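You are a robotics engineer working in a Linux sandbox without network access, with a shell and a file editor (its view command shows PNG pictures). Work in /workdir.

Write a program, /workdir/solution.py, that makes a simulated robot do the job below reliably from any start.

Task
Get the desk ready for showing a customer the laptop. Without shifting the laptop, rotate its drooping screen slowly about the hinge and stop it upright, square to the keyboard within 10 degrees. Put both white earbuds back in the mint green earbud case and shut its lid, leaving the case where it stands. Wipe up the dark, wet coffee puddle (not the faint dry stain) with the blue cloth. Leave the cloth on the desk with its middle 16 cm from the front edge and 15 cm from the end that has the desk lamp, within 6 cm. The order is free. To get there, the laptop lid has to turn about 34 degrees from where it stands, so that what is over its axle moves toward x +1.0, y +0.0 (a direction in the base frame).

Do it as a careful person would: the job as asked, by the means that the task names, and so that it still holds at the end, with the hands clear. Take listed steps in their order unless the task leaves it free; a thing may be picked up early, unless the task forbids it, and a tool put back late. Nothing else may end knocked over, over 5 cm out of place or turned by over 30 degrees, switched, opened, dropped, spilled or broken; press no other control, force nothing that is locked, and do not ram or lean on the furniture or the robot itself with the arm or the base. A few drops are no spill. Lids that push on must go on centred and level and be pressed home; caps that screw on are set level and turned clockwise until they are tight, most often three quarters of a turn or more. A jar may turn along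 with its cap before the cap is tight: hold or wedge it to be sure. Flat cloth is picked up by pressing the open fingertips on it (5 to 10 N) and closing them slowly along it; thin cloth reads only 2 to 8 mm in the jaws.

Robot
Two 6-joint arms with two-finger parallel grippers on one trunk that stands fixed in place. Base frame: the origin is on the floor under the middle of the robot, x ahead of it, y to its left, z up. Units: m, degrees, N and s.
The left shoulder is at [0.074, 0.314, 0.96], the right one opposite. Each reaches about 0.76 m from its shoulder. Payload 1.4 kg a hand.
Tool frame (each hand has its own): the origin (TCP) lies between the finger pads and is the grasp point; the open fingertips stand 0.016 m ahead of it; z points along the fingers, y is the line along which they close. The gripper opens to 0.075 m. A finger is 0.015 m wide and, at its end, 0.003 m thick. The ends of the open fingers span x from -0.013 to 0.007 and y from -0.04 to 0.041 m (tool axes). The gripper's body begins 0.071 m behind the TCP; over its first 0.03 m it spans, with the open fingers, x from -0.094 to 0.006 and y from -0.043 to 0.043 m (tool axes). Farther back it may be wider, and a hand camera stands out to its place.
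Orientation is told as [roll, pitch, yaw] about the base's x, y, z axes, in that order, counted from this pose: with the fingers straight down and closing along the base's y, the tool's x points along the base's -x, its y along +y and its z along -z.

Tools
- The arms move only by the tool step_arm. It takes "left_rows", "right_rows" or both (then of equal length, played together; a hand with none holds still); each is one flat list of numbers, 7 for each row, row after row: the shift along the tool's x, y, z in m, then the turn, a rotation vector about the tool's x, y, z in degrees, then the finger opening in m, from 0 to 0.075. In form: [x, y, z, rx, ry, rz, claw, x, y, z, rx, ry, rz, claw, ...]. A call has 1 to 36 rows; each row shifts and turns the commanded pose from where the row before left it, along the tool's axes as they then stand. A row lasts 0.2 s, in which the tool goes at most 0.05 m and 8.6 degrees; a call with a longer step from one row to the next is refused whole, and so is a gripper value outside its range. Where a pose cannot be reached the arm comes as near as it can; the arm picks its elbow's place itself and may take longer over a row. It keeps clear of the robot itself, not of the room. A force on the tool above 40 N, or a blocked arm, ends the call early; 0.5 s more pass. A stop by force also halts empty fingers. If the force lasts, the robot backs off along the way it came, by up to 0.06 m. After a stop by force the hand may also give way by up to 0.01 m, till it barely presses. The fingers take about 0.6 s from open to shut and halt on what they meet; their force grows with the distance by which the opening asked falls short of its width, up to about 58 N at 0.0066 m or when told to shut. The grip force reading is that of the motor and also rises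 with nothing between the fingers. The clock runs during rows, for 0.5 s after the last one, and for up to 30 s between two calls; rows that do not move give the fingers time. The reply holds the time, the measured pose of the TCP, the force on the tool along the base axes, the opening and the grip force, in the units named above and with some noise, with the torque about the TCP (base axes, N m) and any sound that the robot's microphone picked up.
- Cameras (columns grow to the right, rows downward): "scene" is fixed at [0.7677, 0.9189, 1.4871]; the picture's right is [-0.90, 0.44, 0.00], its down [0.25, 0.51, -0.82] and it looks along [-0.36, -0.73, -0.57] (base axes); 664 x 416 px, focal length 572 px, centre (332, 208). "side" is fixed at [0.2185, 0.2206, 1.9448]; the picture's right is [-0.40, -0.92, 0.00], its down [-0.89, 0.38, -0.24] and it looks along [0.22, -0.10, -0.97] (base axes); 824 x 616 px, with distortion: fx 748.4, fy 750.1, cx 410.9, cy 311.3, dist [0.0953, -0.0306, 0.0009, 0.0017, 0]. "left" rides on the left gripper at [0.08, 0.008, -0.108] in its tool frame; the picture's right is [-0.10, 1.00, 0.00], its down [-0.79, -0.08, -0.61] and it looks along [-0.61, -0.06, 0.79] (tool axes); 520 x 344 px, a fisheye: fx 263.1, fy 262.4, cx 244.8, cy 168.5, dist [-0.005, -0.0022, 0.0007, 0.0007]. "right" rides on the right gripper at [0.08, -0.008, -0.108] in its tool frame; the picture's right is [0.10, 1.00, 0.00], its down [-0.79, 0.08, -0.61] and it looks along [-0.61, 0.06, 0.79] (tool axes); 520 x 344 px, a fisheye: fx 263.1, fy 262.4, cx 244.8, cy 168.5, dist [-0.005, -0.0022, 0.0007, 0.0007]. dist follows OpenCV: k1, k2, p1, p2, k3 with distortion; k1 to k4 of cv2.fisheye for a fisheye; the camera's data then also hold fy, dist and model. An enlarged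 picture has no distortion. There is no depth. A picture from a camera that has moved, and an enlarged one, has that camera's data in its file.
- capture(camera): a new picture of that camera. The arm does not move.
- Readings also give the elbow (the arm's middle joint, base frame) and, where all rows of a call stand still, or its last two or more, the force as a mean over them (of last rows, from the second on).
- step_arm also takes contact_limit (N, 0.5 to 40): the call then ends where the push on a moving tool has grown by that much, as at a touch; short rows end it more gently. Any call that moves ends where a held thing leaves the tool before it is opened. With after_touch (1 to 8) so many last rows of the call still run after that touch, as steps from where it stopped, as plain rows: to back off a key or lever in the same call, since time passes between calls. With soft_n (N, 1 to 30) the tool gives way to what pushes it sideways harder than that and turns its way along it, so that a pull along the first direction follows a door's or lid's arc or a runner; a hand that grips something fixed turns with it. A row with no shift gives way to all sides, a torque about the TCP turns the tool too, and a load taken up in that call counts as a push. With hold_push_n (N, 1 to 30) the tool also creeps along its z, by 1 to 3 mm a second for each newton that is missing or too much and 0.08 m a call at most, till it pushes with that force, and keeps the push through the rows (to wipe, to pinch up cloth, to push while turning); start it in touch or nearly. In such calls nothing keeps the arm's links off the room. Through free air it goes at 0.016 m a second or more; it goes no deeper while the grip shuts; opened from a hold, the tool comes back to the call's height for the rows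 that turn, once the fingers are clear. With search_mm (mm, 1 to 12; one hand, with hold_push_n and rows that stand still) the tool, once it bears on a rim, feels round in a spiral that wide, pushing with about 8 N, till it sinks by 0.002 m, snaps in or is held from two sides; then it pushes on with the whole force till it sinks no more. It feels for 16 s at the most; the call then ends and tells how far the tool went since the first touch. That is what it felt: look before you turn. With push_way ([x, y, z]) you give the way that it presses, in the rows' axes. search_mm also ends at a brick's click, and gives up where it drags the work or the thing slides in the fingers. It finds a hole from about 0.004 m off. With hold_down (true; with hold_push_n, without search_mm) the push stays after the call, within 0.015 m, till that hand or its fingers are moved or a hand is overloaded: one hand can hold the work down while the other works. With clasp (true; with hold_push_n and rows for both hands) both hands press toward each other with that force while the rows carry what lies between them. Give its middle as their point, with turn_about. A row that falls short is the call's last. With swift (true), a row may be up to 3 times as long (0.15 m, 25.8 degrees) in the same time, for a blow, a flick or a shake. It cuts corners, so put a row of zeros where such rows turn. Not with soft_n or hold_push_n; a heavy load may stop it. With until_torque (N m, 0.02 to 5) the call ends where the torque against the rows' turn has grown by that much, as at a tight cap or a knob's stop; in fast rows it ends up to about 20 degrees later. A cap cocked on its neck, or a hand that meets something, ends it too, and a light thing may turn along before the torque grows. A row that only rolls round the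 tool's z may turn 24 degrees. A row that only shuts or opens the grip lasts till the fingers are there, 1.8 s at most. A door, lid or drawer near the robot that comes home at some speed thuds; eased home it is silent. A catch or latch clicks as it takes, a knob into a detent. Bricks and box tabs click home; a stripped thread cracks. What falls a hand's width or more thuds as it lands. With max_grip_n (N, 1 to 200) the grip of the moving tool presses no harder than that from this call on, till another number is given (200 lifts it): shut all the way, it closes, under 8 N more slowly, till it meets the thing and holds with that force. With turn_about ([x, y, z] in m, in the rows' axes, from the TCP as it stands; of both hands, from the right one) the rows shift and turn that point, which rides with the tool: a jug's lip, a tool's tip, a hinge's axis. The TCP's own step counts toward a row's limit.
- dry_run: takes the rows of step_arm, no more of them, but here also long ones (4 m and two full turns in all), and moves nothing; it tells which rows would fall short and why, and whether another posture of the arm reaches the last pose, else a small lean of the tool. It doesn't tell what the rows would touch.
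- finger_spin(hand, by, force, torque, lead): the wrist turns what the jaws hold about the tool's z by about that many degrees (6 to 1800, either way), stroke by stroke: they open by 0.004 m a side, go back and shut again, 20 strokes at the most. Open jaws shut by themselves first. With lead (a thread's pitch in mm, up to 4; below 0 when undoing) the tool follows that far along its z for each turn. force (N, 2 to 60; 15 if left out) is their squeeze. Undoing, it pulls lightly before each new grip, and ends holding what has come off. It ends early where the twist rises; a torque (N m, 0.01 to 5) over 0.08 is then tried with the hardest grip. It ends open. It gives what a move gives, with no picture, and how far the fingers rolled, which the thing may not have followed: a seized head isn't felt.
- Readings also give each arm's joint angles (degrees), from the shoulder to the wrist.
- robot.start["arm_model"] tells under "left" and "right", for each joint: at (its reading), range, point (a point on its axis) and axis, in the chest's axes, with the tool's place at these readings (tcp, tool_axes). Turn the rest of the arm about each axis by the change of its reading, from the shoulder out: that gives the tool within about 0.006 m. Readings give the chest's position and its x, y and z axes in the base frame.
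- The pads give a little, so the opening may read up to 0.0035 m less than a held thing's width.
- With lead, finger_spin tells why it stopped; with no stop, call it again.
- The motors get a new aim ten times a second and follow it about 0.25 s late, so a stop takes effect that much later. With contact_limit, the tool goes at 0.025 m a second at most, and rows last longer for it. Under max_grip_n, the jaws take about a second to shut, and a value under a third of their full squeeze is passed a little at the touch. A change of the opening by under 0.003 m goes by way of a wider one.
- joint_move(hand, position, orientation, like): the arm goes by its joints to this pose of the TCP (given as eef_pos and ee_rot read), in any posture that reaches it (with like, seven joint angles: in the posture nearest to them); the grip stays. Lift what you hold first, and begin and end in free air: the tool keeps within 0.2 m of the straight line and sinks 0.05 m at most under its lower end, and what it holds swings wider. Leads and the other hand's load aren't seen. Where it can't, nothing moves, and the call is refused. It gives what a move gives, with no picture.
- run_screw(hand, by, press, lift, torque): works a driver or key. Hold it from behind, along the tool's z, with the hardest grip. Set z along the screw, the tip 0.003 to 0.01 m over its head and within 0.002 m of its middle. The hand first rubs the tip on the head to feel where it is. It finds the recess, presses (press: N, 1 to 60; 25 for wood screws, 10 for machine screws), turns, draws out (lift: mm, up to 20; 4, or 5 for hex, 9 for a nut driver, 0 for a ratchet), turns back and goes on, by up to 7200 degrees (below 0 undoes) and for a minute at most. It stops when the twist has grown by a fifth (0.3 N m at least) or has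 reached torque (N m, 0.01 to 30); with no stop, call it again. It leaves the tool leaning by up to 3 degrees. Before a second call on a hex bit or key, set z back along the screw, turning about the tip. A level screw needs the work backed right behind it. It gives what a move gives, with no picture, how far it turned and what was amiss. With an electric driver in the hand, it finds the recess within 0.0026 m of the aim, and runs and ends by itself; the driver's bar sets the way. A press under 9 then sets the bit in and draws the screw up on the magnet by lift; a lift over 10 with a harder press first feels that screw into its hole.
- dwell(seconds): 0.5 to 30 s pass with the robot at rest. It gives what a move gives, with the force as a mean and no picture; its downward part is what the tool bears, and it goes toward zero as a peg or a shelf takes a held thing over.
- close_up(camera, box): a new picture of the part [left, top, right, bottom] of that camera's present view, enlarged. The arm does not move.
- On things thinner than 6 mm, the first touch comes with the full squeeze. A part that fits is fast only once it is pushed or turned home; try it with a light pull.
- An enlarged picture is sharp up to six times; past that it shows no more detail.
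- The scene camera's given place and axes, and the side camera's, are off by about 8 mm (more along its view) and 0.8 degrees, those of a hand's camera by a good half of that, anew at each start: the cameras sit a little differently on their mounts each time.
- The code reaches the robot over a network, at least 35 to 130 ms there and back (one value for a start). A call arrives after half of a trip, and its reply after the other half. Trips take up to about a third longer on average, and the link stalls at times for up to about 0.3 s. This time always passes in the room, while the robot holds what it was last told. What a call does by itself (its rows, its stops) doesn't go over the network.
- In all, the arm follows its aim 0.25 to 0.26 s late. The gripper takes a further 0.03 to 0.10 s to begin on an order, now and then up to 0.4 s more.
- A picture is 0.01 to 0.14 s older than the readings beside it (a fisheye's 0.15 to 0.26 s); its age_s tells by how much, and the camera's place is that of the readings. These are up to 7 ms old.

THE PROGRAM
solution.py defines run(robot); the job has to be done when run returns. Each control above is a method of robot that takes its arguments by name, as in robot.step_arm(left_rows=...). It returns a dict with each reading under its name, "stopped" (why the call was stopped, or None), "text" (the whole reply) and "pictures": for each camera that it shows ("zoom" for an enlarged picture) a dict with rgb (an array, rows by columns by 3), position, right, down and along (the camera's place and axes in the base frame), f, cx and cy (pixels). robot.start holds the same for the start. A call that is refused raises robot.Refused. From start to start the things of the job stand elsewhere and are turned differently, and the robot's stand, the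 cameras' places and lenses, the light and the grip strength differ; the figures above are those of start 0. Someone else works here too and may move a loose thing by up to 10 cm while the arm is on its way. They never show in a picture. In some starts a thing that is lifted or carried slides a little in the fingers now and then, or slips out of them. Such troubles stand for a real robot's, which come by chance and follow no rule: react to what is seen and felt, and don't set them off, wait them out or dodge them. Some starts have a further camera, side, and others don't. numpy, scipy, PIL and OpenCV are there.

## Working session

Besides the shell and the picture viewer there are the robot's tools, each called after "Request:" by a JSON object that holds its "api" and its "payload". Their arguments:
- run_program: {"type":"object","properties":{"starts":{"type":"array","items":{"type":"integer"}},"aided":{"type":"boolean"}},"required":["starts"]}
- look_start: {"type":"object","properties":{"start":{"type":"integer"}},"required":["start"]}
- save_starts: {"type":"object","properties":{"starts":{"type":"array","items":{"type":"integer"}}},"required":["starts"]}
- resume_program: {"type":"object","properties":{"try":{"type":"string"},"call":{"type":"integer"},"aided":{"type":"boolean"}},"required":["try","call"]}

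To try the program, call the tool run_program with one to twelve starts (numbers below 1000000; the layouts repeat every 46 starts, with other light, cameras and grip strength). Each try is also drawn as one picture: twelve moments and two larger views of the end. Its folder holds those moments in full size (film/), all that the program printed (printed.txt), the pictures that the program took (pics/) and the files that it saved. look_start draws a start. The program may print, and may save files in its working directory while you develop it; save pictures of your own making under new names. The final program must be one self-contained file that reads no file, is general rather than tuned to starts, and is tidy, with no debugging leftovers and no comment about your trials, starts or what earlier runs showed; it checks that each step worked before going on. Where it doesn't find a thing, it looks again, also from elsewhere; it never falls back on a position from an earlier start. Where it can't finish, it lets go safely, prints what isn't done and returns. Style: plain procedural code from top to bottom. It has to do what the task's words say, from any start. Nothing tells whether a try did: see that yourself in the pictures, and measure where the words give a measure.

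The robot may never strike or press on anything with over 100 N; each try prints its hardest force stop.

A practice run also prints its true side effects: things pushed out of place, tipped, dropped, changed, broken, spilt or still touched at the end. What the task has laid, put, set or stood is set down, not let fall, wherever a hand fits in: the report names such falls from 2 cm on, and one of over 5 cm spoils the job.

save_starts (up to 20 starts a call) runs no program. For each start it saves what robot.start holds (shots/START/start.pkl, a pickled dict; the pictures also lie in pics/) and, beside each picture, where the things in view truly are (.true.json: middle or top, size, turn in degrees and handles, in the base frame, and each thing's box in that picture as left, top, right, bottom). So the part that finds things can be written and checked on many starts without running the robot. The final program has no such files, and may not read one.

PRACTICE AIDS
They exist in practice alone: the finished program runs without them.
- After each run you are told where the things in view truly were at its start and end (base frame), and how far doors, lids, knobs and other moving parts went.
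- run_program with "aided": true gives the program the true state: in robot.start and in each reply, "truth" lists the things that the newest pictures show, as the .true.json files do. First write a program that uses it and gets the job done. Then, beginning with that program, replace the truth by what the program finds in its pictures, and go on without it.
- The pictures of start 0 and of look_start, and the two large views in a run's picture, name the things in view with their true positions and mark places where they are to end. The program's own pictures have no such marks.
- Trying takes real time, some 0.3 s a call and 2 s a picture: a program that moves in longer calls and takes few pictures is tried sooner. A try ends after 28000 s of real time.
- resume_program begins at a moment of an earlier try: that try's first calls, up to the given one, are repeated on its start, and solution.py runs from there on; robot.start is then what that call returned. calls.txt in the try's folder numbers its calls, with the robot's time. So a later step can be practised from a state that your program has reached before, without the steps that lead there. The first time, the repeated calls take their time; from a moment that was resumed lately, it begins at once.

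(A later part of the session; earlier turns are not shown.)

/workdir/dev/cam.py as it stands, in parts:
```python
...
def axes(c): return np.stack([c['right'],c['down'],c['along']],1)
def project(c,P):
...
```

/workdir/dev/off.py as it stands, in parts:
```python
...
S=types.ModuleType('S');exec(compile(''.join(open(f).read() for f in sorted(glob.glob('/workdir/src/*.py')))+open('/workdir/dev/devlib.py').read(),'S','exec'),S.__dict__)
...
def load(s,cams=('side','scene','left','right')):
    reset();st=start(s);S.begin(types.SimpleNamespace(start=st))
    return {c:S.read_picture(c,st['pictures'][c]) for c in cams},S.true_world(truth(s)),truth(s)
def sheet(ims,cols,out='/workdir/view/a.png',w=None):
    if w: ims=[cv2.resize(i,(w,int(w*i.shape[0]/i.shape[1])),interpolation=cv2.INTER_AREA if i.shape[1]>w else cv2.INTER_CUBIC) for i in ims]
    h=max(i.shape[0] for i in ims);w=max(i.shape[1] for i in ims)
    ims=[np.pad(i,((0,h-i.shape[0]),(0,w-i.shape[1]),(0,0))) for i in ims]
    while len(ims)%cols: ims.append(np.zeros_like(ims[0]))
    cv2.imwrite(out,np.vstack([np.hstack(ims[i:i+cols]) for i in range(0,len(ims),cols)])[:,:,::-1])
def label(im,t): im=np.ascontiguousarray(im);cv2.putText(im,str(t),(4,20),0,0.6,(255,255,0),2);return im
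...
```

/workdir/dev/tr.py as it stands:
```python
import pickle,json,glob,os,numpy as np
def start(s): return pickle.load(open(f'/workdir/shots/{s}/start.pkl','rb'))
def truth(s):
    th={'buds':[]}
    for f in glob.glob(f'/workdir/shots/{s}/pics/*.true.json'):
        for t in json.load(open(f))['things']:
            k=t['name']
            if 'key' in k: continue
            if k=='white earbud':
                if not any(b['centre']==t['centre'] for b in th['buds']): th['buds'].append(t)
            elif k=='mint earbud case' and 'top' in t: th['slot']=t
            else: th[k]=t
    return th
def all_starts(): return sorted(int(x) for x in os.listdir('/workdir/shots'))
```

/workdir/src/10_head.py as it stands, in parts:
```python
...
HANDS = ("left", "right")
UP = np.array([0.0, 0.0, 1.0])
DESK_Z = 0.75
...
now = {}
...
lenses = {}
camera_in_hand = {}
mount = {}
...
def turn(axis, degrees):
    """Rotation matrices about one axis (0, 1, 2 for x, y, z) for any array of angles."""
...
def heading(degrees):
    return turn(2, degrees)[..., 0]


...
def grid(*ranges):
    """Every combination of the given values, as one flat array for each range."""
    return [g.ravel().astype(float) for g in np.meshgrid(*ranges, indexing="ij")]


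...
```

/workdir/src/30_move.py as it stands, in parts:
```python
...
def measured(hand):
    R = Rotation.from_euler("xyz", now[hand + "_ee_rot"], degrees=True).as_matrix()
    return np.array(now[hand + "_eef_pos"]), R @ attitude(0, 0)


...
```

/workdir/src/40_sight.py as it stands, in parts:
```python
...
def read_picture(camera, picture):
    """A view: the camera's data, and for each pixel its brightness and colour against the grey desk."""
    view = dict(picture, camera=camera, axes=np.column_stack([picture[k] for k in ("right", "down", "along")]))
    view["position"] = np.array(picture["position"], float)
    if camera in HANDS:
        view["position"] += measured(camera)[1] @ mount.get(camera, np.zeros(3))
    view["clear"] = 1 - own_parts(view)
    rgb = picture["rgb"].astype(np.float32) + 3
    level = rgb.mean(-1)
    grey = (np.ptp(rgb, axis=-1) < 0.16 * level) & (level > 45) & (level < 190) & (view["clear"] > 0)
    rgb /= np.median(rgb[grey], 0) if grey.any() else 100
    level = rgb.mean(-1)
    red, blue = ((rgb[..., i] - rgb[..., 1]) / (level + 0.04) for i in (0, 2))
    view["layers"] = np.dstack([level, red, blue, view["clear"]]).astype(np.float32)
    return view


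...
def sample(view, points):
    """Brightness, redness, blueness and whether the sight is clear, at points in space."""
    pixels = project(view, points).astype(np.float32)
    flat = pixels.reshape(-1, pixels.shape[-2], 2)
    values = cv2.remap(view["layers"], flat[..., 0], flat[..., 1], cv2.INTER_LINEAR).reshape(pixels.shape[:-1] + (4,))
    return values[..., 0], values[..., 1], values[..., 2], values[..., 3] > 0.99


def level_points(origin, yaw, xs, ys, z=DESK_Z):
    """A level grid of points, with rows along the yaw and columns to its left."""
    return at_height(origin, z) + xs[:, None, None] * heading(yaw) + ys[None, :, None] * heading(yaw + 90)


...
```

View /workdir/view/a.png

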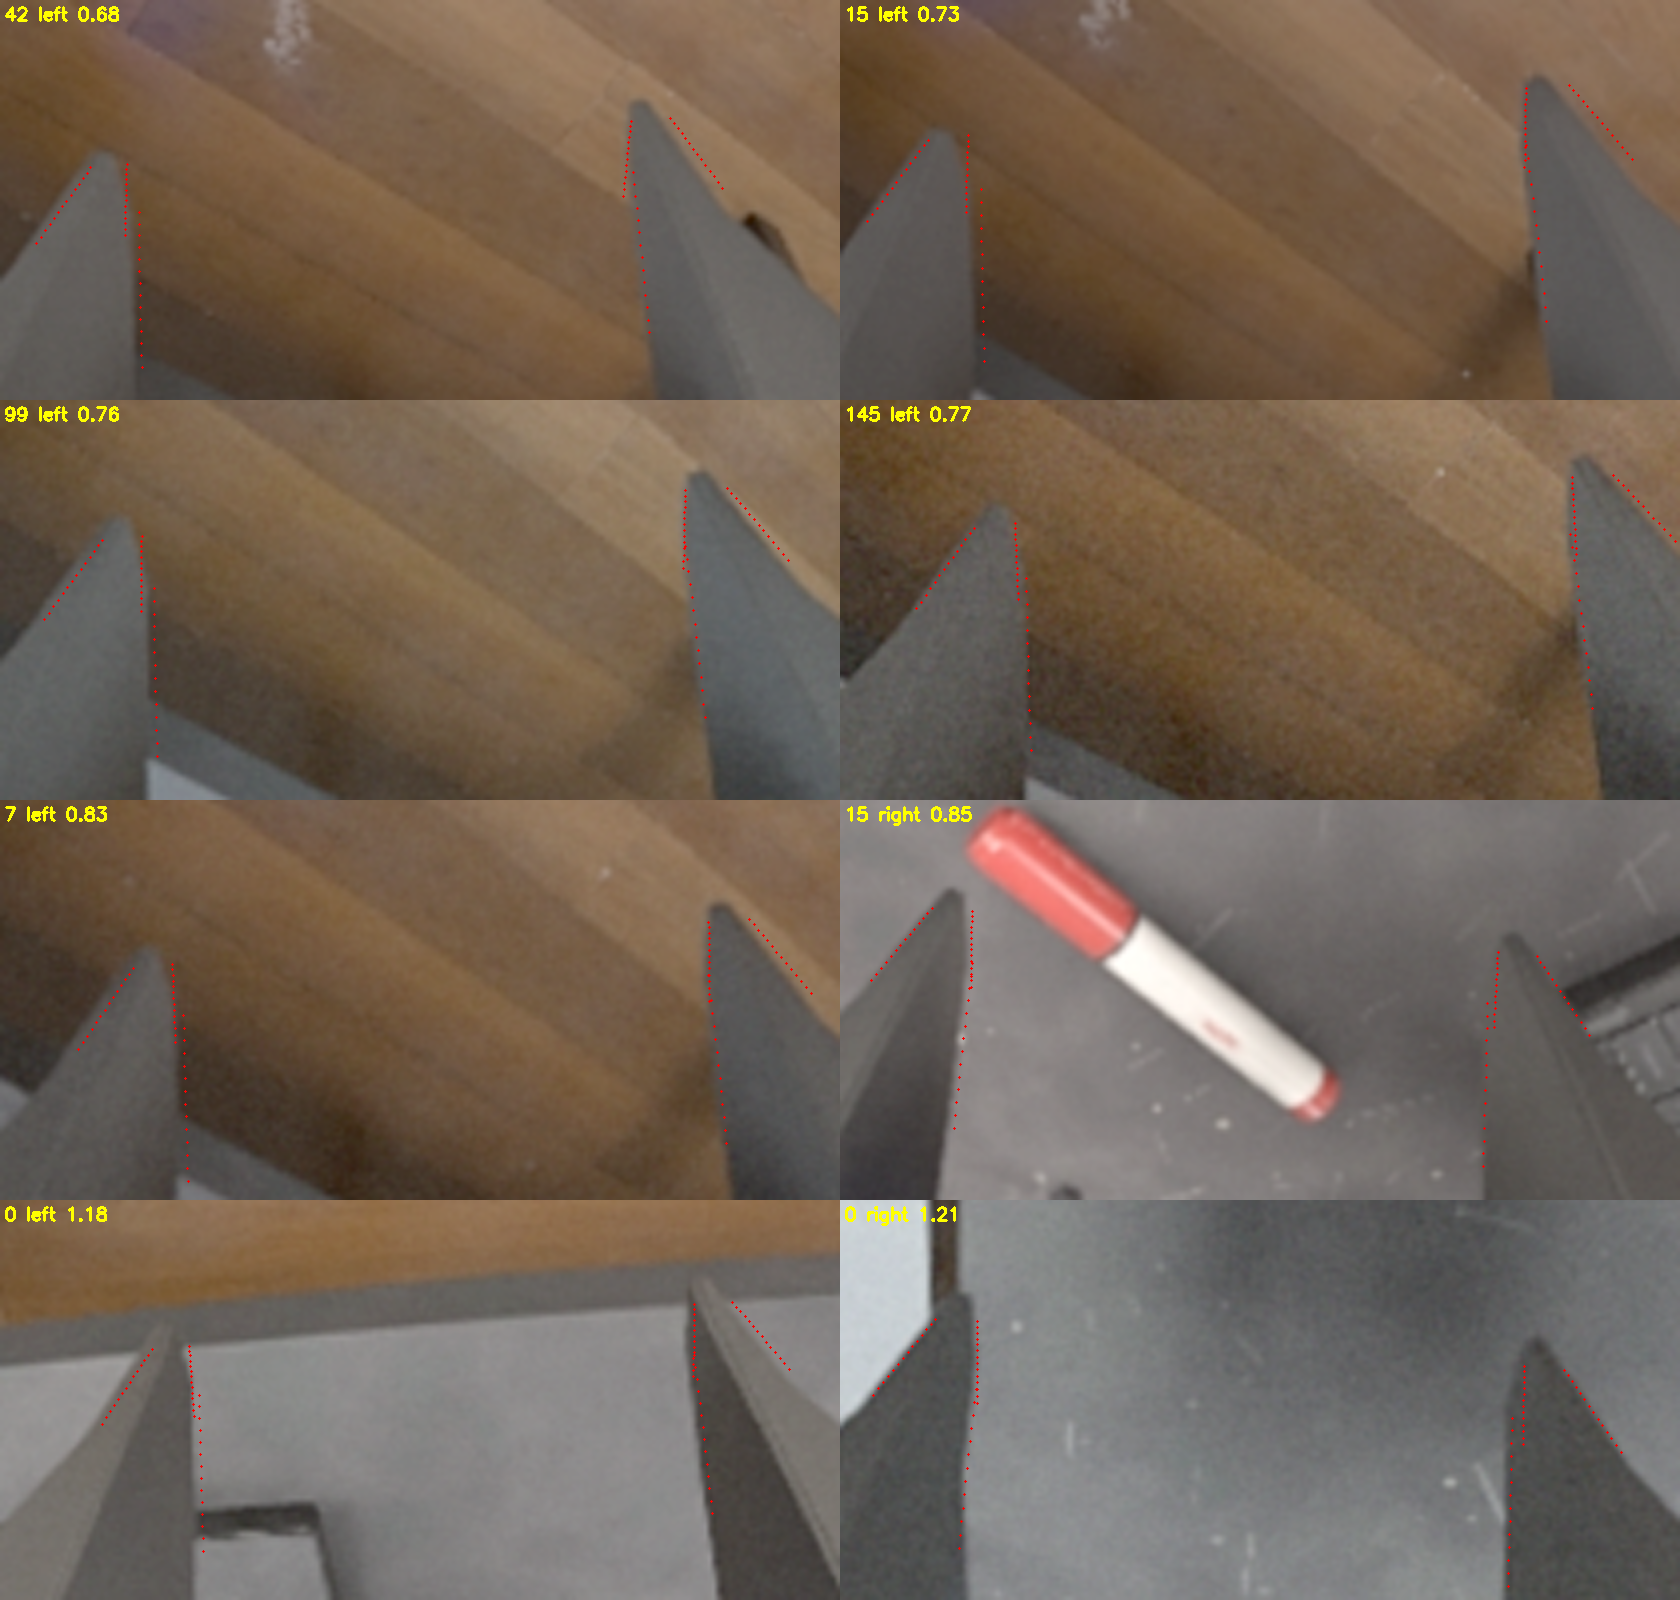

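```bash
cd /workdir && cat > dev/t2.py <<'E'
from off import *
import cam as C
from scipy.optimize import minimize
def lines(g,w):
    A=[g[0],g[5],0.016];B=[g[1],0,0.016];Cc=[g[1]-0.02*g[2],0,-0.004];Dd=[g[0],g[3],0.016];E=[g[0],g[3]+0.02*g[4],-0.004]
    seg=np.array([(A,B),(B,Cc),(Dd,E),(A,Dd)]);t=np.linspace(0.1,0.9,12)[:,None]
    L=seg[:,:1]*(1-t)+seg[:,1:]*t+[0,w/2,0]
    return np.concatenate([L,L*[1,-1,1]])
WT=np.array([1,1,1.5,0.7]*2);WT/=WT.sum()
def prep(v,h):
    lg=np.log(cv2.GaussianBlur(v['rgb'].astype(np.float32),(0,0),0.7)+8)
    return cv2.Sobel(lg,cv2.CV_32F,1,0),cv2.Sobel(lg,cv2.CV_32F,0,1)
def score(v,G,p,R,L,offs):
    P=p+L@R.T
    uv0=S.project(v,P);d=uv0[:,-1]-uv0[:,0];n=d[:,::-1]*[1,-1]/np.linalg.norm(d,axis=1,keepdims=True)
    uv=S.project(v,P[None]-(offs@R.T)[:,None,None]).astype(np.float32).reshape(len(offs),-1,2)
    gx,gy=(cv2.remap(g,uv[...,0],uv[...,1],cv2.INTER_LINEAR).reshape(len(offs),8,-1,3) for g in G)
    return np.sqrt(np.abs(gx*n[:,:1,None]+gy*n[:,1:,None]).mean(-1)).mean(-1)@WT
def search(v,G,p,R,L):
    best=np.zeros(3)
    for r,st,dz in((10,1,(-6,0,6)),(1.5,0.25,np.arange(-6,6.1,1.5))):
        offs=best+np.stack(S.grid(np.arange(-r,r+.01,st),np.arange(-r,r+.01,st),dz),-1)*1e-3@(R.T@v['axes']).T
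        sc=score(v,G,p,R,L,offs);best=offs[sc.argmax()]
    return best,sc.max()
D=[]
for s in all_starts():
    V,W,th=load(s,('left','right'))
    for h in V: D.append((s,h,{k:x for k,x in V[h].items() if k not in('layers','clear')},prep(V[h],h),*S.measured(h),S.now[h+'_gripper_width']))
g=np.array([0.005,-0.0045,0.9,0.003,0.18,0.0])
for it in range(3):
    O,Q=map(np.array,zip(*[search(v,G,p,R,lines(g,w)) for s,h,v,G,p,R,w in D]));cam=np.array([o@(d[5].T@d[2]['axes']) for o,d in zip(O,D)])
    print('mean',O.mean(0)*1e3,'std cam',cam.std(0)*1e3,'mean cam',cam[::2].mean(0)*1e3,cam[1::2].mean(0)*1e3,np.percentile(Q,[0,10,50]))
    O2=O-O.mean(0)*[1,0,1]
    sc=np.array([1e-3,1e-3,0.1,1e-3,0.05,1e-3])
    f=lambda x:-np.mean([score(v,G,p,R,lines(g+x*sc,w),o[None]).mean() for (s,h,v,G,p,R,w),o in zip(D,O2)])
    if it<2: r=minimize(f,np.zeros(6),method='Powell',options=dict(xtol=0.05,ftol=1e-3));g=g+r.x*sc;print(g,r.fun)
ims=[]
for i in list(np.argsort(Q)[[0,5,10,30]]):
    s,h,v,G,p,R,w=D[i];k=4
    im=cv2.resize((255*(v['rgb'][110:210,140:350]/255)**0.6).astype(np.uint8),None,fx=k,fy=k,interpolation=cv2.INTER_CUBIC)
    for u in S.project(v,p+(lines(g,w)-O[i])@R.T).reshape(-1,2): cv2.circle(im,(int((u[0]+.5-140)*k),int((u[1]+.5-110)*k)),1,(255,0,0),-1)
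    ims.append(label(im,f'{s} {h} {Q[i]:.2f}'))
sheet(ims,2)
for s in(0,6):
  for h in('left','right'):
    i=[k for k,d in enumerate(D) if d[0]==s and d[1]==h][0];_,_,v0,_,p0,R0,w=D[i];out=[]
    for f in sorted(glob.glob(f'/workdir/runs/006_start{s}/pics/*_{h}.png'))[:12]:
        c=C.load(f);c['axes']=C.axes(c);R=c['axes']@(R0.T@v0['axes']).T;p=c['position']-R@R0.T@(v0['position']-p0)
        out.append(search(c,prep(c,h),p,R,lines(g,w))[0]@(R0.T@v0['axes']))
    print(s,h,len(out),np.mean(out,0)*1e3,np.std(out,0)*1e3)
E
cd dev && time python3 t2.py
```

```text
mean [-0.0911  0.826   0.8201] std cam [3.2363 2.9502 5.0231] mean cam [ 0.5446 -0.25    0.9375] [ 1.1652 -0.5625  0.509 ] [0.6739 0.9657 1.2077]
[ 0.0048 -0.0044  0.8432  0.003   0.1794  0.0006] -1.1888566187522491
mean [-0.2555  0.8286  0.2431] std cam [3.2731 3.0702 4.992 ] mean cam [0.6652 0.2992 0.6965] [ 1.0759 -0.1607  0.0269] [0.6658 0.9765 1.2047]
[ 0.0049 -0.0042  0.8345  0.0031  0.1799  0.0007] -1.1942767429898977
mean [0.0548 0.8641 0.0052] std cam [3.2793 3.1237 5.0251] mean cam [0.6429 0.1608 0.4822] [ 1.183  -0.2143 -0.5088] [0.6646 1.0104 1.2083]
0 left 10 [ 2.9013 -4.849  -4.7992] [8.083  6.5483 4.9652]
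0 right 12 [-3.2292 -7.3754 -7.3756] [7.8221 2.7434 4.3072]
6 left 10 [-7.3507 -8.6752 -6.7496] [4.7429 1.6923 4.66  ]
6 right 12 [ 0.3546 -6.5424 -5.1245] [7.0104 3.8707 6.7205]
real	0m42.426s
user	0m36.054s
sys	0m7.478s
```

View /workdir/view/a.png

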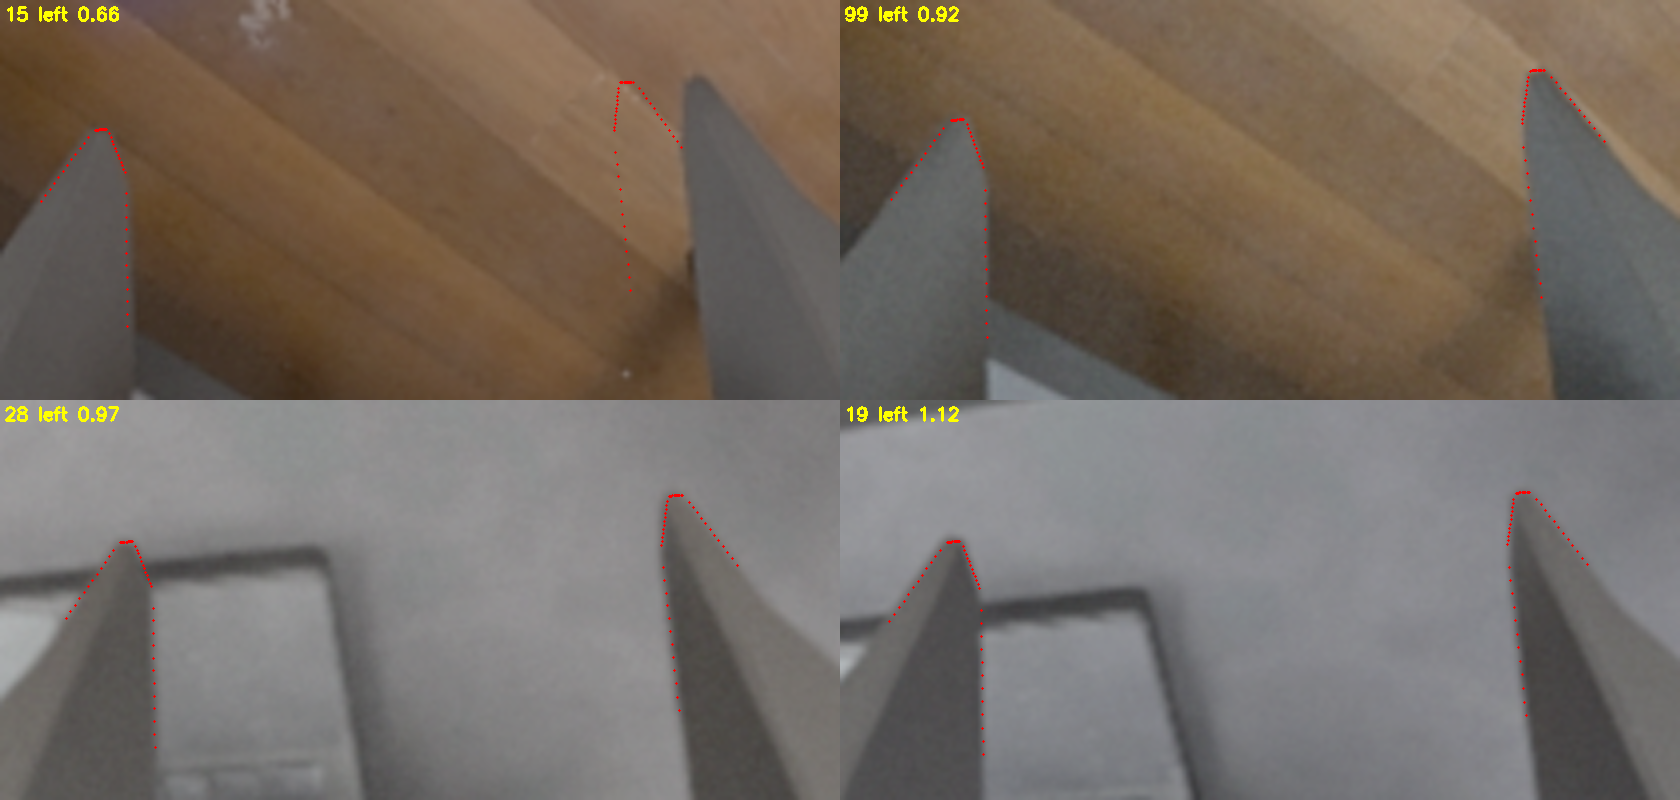

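```bash
cd /workdir
python3 - <<'E'
s=open('/workdir/src/40_sight.py').read()
s=s.replace('''        view["position"] += measured(camera)[1] @ mount.get(camera, np.zeros(3))
''','''        view["hand"] = (*measured(camera), now[camera + "_gripper_width"])
        view["position"] += view["hand"][1] @ mount.get(camera, np.zeros(3))
''')
open('/workdir/src/40_sight.py','w').write(s)
E
cat > src/50_find.py <<'E'


# ---------------------------------------------------------------- finding things

def finger_edges(view, offsets):
    """How sharply the fingertips' outline shows, if the camera sat off its place by each offset."""
    p, R, opening = view["hand"]
    back, heel, toe, outer, flank = [(-0.0209, 0, -0.004), (-0.0042, 0, 0.016), (0.0049, 0.0007, 0.016),
                                     (0.0049, 0.0031, 0.016), (0.0049, 0.0067, -0.004)]
    edges = np.linspace([back, heel, toe, outer], [heel, toe, outer, flank], 10, axis=1) + [0, opening / 2, 0]
    edges = p + np.concatenate([edges, edges * [1, -1, 1]])[:, 1:-1] @ R.T
    along = np.diff(project(view, edges[:, [0, -1]]), axis=1)[..., None]
    along /= np.linalg.norm(along, axis=2, keepdims=True)
    pixels = project(view, edges - (offsets @ R.T)[:, None, None]).astype(np.float32).reshape(len(offsets), -1, 2)
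    picture = np.log(cv2.GaussianBlur(view["rgb"].astype(np.float32), (0, 0), 0.7) + 8)
    du, dv = (cv2.remap(cv2.Sobel(picture, cv2.CV_32F, *order), pixels[..., 0], pixels[..., 1], cv2.INTER_LINEAR)
              .reshape(len(offsets), 8, -1, 3) for order in ((1, 0), (0, 1)))
    return np.sqrt(np.abs(du * along[:, :, 1] - dv * along[:, :, 0]).mean(-1)).mean(-1) @ np.tile([1, 1, 0.7, 1.5], 2)


def find_mount(hand, views):
    """How far a hand's camera sits from its given place, told by where it sees the open fingertips."""
    best = np.zeros(3)
    for steps, size in ((12, 0.001), (5, 0.00025)):
        across = np.arange(-steps, steps + 1) * size
        offsets = best + np.stack(grid(across, across, np.arange(-7, 8) * 2.5 * size), -1) @ camera_in_hand[hand][1].T
        best = offsets[sum(finger_edges(view, offsets) for view in views).argmax()]
    return best


def is_grey(level, red, blue):
    return (np.abs(red) < 0.07) & (np.abs(blue) < 0.07) & (level < 1.45)


def is_brown(red, blue, least):
    return (red > 0.4 * least) & (blue < -0.3 * least) & (red - blue > least)


def find_desk(views):
    """The desk's front corner at the lamp's end (the right one), and the way from the front edge inward."""
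    span = np.arange(-1.0, 1.001, 0.004)
    floor, beyond = np.zeros((2, len(span), len(span)), np.float32)
    for view in views:
        points = level_points(np.zeros(3), 0, span, span, DESK_Z - 0.008)
        level, red, blue, clear = sample(view, points)
        weight = clear * ((view["position"][2] - DESK_Z) / np.linalg.norm(points - view["position"], axis=-1)) ** 2
        brown, white = is_brown(red, blue, 0.2), (level > 1.55) & (np.abs(red) + np.abs(blue) < 0.14)
        floor += weight * (1.0 * brown - is_grey(level, red, blue))
        beyond += weight * (1.0 * (brown | white) - is_grey(level, red, blue))

    def steps(evidence, yaw, axis):
        """For lines across one axis: how well the near side looks like no desk, and the far side like desk."""
        turned = cv2.warpAffine(evidence, cv2.getRotationMatrix2D((len(span) // 2,) * 2, -yaw, 1), evidence.shape)
        near, far = (ndimage.uniform_filter1d(np.roll(turned, k, axis), 8, axis) for k in (4, -4))
        return np.sqrt(np.maximum(near, 0) * np.maximum(-far, 0))

    yaws = np.arange(-80.0, 80.1, 1.0)
    fronts = np.array([steps(floor, yaw, 0).sum(1) * (span > 0.1) * (span < 0.6) for yaw in yaws])
    i, j = np.unravel_index(fronts.argmax(), fronts.shape)
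    ends = steps(beyond, yaws[i], 1)[j:j + 130].sum(0) * (span < 0)
    if fronts.max() < 15 or ends.max() < 8:
        return None
    return dict(at=DESK_Z * UP + span[j] * heading(yaws[i]) + span[ends.argmax()] * heading(yaws[i] + 90), yaw=yaws[i])
E
cat >> dev/devlib.py <<'E'
def note_cameras(pictures):
    lenses.update(pictures)
    for h in HANDS:
        p,R=measured(h);c=pictures[h]
        camera_in_hand[h]=(R.T@(c['position']-p),R.T@np.column_stack([c[k] for k in('right','down','along')]))
E
sed -i "s/S.begin(types.SimpleNamespace(start=st))/S.begin(types.SimpleNamespace(start=st));S.note_cameras(st['pictures'])/" dev/off.py
cat > dev/t3.py <<'E'
from off import *
import time
for s in all_starts():
    V,W,th=load(s);out=[]
    for use in(list(V.values()),[V[k] for k in V if k!='side']):
        t=time.time();d=S.find_desk(use)
        out.append('none' if d is None else '%5.0f %5.0f %3.0f'%(*((d['at']-W['desk']['at'])@S.turn(2,W['desk']['yaw']))[:2]*1e3,d['yaw']-W['desk']['yaw']))
    print(s,*out,sep=' | ',end='   ##  ' if s%3!=2 else '\n')
print(time.time()-t)
E
cd dev && time python3 t3.py
```

```text
0 |    -4    -2   0 |    -4   -10   0   ##  1 |    -2    -2   0 |     6   -10   0   ##  2 |     2     6   0 |     9    -4   1
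3 |     0     0   0 |    15    -2   1   ##  4 |    -2   -10   0 |    -6   -10   0   ##  5 |     0    -4   0 |   -12    -8   0
6 |    -4     6   0 |   -12     6   0   ##  7 |   -22    14  -1 |    -0    10   0   ##  8 |    13    -8   1 |    -6    -2   0
9 |     6    -2   0 |    35   -10   2   ##  10 |     2   -16   0 |     7    -2  -1   ##  11 |   -14    -2  -1 |   -15    -6  -1
12 |   -10   -10   0 |  -133    18  -8   ##  13 |     2     6   0 |    10    22   0   ##  14 |     6     2   0 |   -35    -4  -2
15 |     8     4   0 |     4    -8   0   ##  16 |    -6    -2   0 |    -6     2   0   ##  17 |     2    18   0 |     2   -18   0
18 |     6    -2   1 |     2    -6   1   ##  19 |     6    14   0 |     2     6   0   ##  20 |    12    -6   1 |    -6     4   0
21 |    -6    -4   0 |    16   -10   1   ##  22 |    13    -4   1 |    12     4   1   ##  23 |     6     6   0 |    14     6   0
24 |   -15   -18  -1 |     4   -22   0   ##  25 |    12    -2   1 |    21    -1   2   ##  26 |    -2     6   0 |    12     8   1
27 |     6    -6   1 |     6   -22   1   ##  28 |     0    -4   0 |    -4     0   0   ##  29 |     6     3   1 |   -18    10   0
30 |     2     6   0 |     6     2   0   ##  31 |     0    10   0 |   -36    14  -2   ##  32 |    -6     8   0 |   -33    10  -2
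33 |    -6    -6   0 |   -28    -3  -1   ##  34 |   -14    -4  -1 |     0    -6   0   ##  35 |    14   -10   1 |    25   -17   2
36 |    -0     5   1 |   -53     3  -2   ##  37 |    -2     0   0 |   -41     6  -2   ##  38 |     2     2   0 |    17   -48   1
39 |   -14    -2  -1 |   -65    11  -4   ##  40 |    -2     2   0 |  -101    22  -6   ##  41 |   -14    -6   0 |   -37    -7  -1
42 |    54    -4   3 |    54     4   3   ##  43 |     0     2   0 |     3    -4   1   ##  44 |    -6   -12   0 |    -6   -52   0
45 |     4   -10   0 |     0   -30   0   ##  46 |    -4   -10   0 |     0   -18   0   ##  47 |    -6    -2   0 |    -6     2   0
99 |    -8    -2   0 |   -16    14   0   ##  145 |    18    -1   1 |    51    -9   4   ##  1000 |     0    -6   0 |     0   -10   0   ##  5003 |    -2   -12   0 |    18   -18   1
77777 |   -16    -1  -1 |     2    -4   0
123456 |    -2    -2   0 |    -2    -2   0   ##  654321 |    -2    -6   0 |     6   -14   0   ##  999999 |    -4    -4   0 |   -12   -16   0   ##  1.0101871490478516
real	2m15.700s
user	2m31.060s
sys	0m7.869s
```

```bash
cd /workdir && cat > dev/t3.py <<'E'
from off import *
import time
R={}
for s in all_starts():
    V,W,th=load(s);out=[]
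    for n,use in dict(side=['side'],scene=['scene'],both=['side','scene'],all=list(V),noside=['scene','left','right']).items():
        if n not in sys.argv[1:]: continue
        d=S.find_desk([V[k] for k in use])
        goal=lambda d:d['at']+S.turn(2,d['yaw'])@[0.16,0.15,0]
        R.setdefault(n,[]).append((s,np.inf,0,0) if d is None else (s,np.linalg.norm(goal(d)-goal(W['desk']))*1e3,*((goal(d)-goal(W['desk']))@S.turn(2,W['desk']['yaw']))[:2]*1e3))
for n,r in R.items():
    r=np.array(r);ok=np.isfinite(r[:,1]);print(n,'median',np.median(r[:,1]).round(),'bias',np.median(r[ok,2:],0),'none',r[~ok,0].astype(int),'bad',[(int(a),int(c),int(d)) for a,b,c,d in r[ok] if b>22])
E
python3 - <<'E'
s=open('/workdir/src/50_find.py').read()
s=s.replace('''        weight = clear * ((view["position"][2] - DESK_Z) / np.linalg.norm(points - view["position"], axis=-1)) ** 2
''','''        steep = (view["position"][2] - DESK_Z) / np.linalg.norm(points - view["position"], axis=-1)
        weight = clear * (0.25 * steep ** 2 if view["camera"] in HANDS else steep)
''').replace("fronts.max() < 15 or ends.max() < 8","fronts.max() < 8 or ends.max() < 4")
open('/workdir/src/50_find.py','w').write(s)
E
cd dev; (python3 t3.py side scene & python3 t3.py both all noside; wait)
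```

```text
side median 12.0 bias [2. 0.] none [] bad [(7, -20, -16), (10, -1, -23), (15, 28, 0), (24, -7, -165), (39, 0, 198), (145, 0, 206)]
scene median 22.0 bias [-1.9934 -6.    ] none [] bad [(1, 18, -37), (9, 22, -2), (10, 22, -11), (12, -10, -30), (13, 14, 26), (14, -25, -10), (16, -66, 33), (17, 10, -25), (21, 18, -12), (23, 30, 10), (25, -108, 63), (26, 13, 18), (27, 4, -23), (29, -21, 10), (30, 21, 2), (32, -21, -43), (33, -21, -5), (35, -1, -23), (36, -49, -31), (37, -29, 0), (38, 30, -41), (39, -43, -8), (41, -33, -13), (42, -28, 13), (44, -5, -51), (45, 3, -42), (99, -47, 17), (5003, 25, -16), (77777, 16, -22), (999999, 12, -19)]
both median 10.0 bias [-1.4698  1.6181] none [] bad [(1, -1, -37), (7, -19, 11), (10, 2, -23), (15, 24, 0), (24, -7, -25), (35, 6, -23), (42, 25, 3), (44, -9, -48), (45, 12, -33)]
all median 10.0 bias [-0.8953  1.6879] none [] bad [(1, -1, -37), (7, -19, 11), (12, -9, -21), (15, 24, 0), (24, -7, -25), (42, 29, 3), (44, -1, -47), (45, 4, -33)]
noside median 20.0 bias [-4. -6.] none [] bad [(1, 14, -37), (9, 22, -2), (10, 22, -11), (12, -10, -30), (13, 14, 26), (14, -25, -10), (17, 6, -25), (23, 30, 10), (24, 8, -25), (27, 4, -23), (29, -21, 10), (31, -19, 10), (32, -21, -43), (33, -21, -5), (35, 7, -23), (36, -49, -31), (37, -32, 0), (38, 31, -44), (39, -54, -4), (41, -29, -13), (42, -28, 13), (44, -5, -51), (45, -3, -33), (99, -31, 15), (5003, 21, -16), (999999, 18, -21)]
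```

```bash
cd /workdir && python3 - <<'E'
s=open('/workdir/src/50_find.py').read()
a=s.index('    return dict(at=DESK_Z * UP + span[j]')
s=s[:a]+'''    corner = DESK_Z * UP + span[j] * heading(yaws[i]) + span[ends.argmax()] * heading(yaws[i] + 90)
    equations = []
    for view, (side, length) in itertools.product(views, ((0, 0.9), (1, -0.55))):
        for inward, along, weight in desk_edge(view, corner, yaws[i] + 90 * side, length):
            equations.append(weight * np.array([1 - side, side, -along, inward]))
    equations = np.vstack(equations + [0.3 * np.eye(3, 4)])
    x, y, twist = np.linalg.lstsq(equations[:, :3], equations[:, 3], rcond=None)[0]
    return dict(at=corner + turn(2, yaws[i]) @ [x, y, 0], yaw=yaws[i] + np.degrees(twist))


def desk_edge(view, corner, yaw, length):
    """Weighted points of the innermost long edge near a line through the corner, with desk on its inner side."""
    inward, along = np.arange(-0.04, 0.075, 0.002), np.linspace(0, length, int(abs(length) / 0.01))
    points = level_points(corner, yaw, inward, along)
    level, red, blue, clear = sample(view, points)
    brighter, redder = (np.roll(a, -2, 0) - np.roll(a, 2, 0) for a in (np.log(level + 0.05), red - blue))
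    change = np.maximum(brighter, 0) / 0.3 + np.maximum(-brighter - 0.3, 0) / 0.2 + np.maximum(-redder, 0) / 0.2
    edge = np.minimum(change, 1) * (change > 0.4) * np.roll(is_grey(level, red, blue) & clear, -3, 0) * np.roll(clear, 3, 0)
    edge[:3] = edge[-3:] = 0
    slants = np.tan(np.radians(np.arange(-5, 5.1, 0.25)))[:, None, None]
    rows = np.arange(len(inward))[:, None] + np.round(slants * (along - along.mean()) / 0.002).astype(int)
    lines = edge[np.clip(rows, 0, len(inward) - 1), np.arange(len(along))]
    votes = ndimage.gaussian_filter1d(lines.sum(-1), 1.0, axis=1)
    slant = votes.max(1).argmax()
    peaks = (votes[slant] == ndimage.maximum_filter1d(votes[slant], 5)) & (votes[slant] > max(0.7 * votes.max(), 10))
    if not peaks.any():
        return []
    row = np.flatnonzero(peaks)[-1]
    on = np.flatnonzero(lines[slant, row] > 0)
    rows = rows[slant, row, on]
    sight = np.linalg.norm(points[rows, on] - view["position"], axis=1)
    error = sight * (0.06 if view["camera"] in HANDS else 0.01) * sight / (view["position"][2] - DESK_Z)
    return zip(inward[rows], along[on], 0.01 / error)
'''
open('/workdir/src/50_find.py','w').write(s)
E
cd dev; (python3 t3.py side both & python3 t3.py all noside; wait)
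```

```text
side median 11.0 bias [0.0173 2.1937] none [] bad [(7, -20, -16), (10, -4, -22), (24, -12, -166), (39, 0, 200), (145, -2, 205)]
both median 10.0 bias [2.5042 1.1599] none [] bad [(38, 17, 14), (44, 1, -27), (145, 22, 0)]
all median 9.0 bias [1.6359 1.1082] none [] bad [(145, 23, 0)]
noside median 14.0 bias [ 0.8952 -2.2518] none [] bad [(10, 23, -4), (13, 18, 19), (23, 31, 5), (36, -19, -14), (37, -24, 1), (38, 23, -21), (39, -41, 1), (41, -23, -10), (44, -8, -25), (45, -1, -21), (5003, 23, -11)]
```

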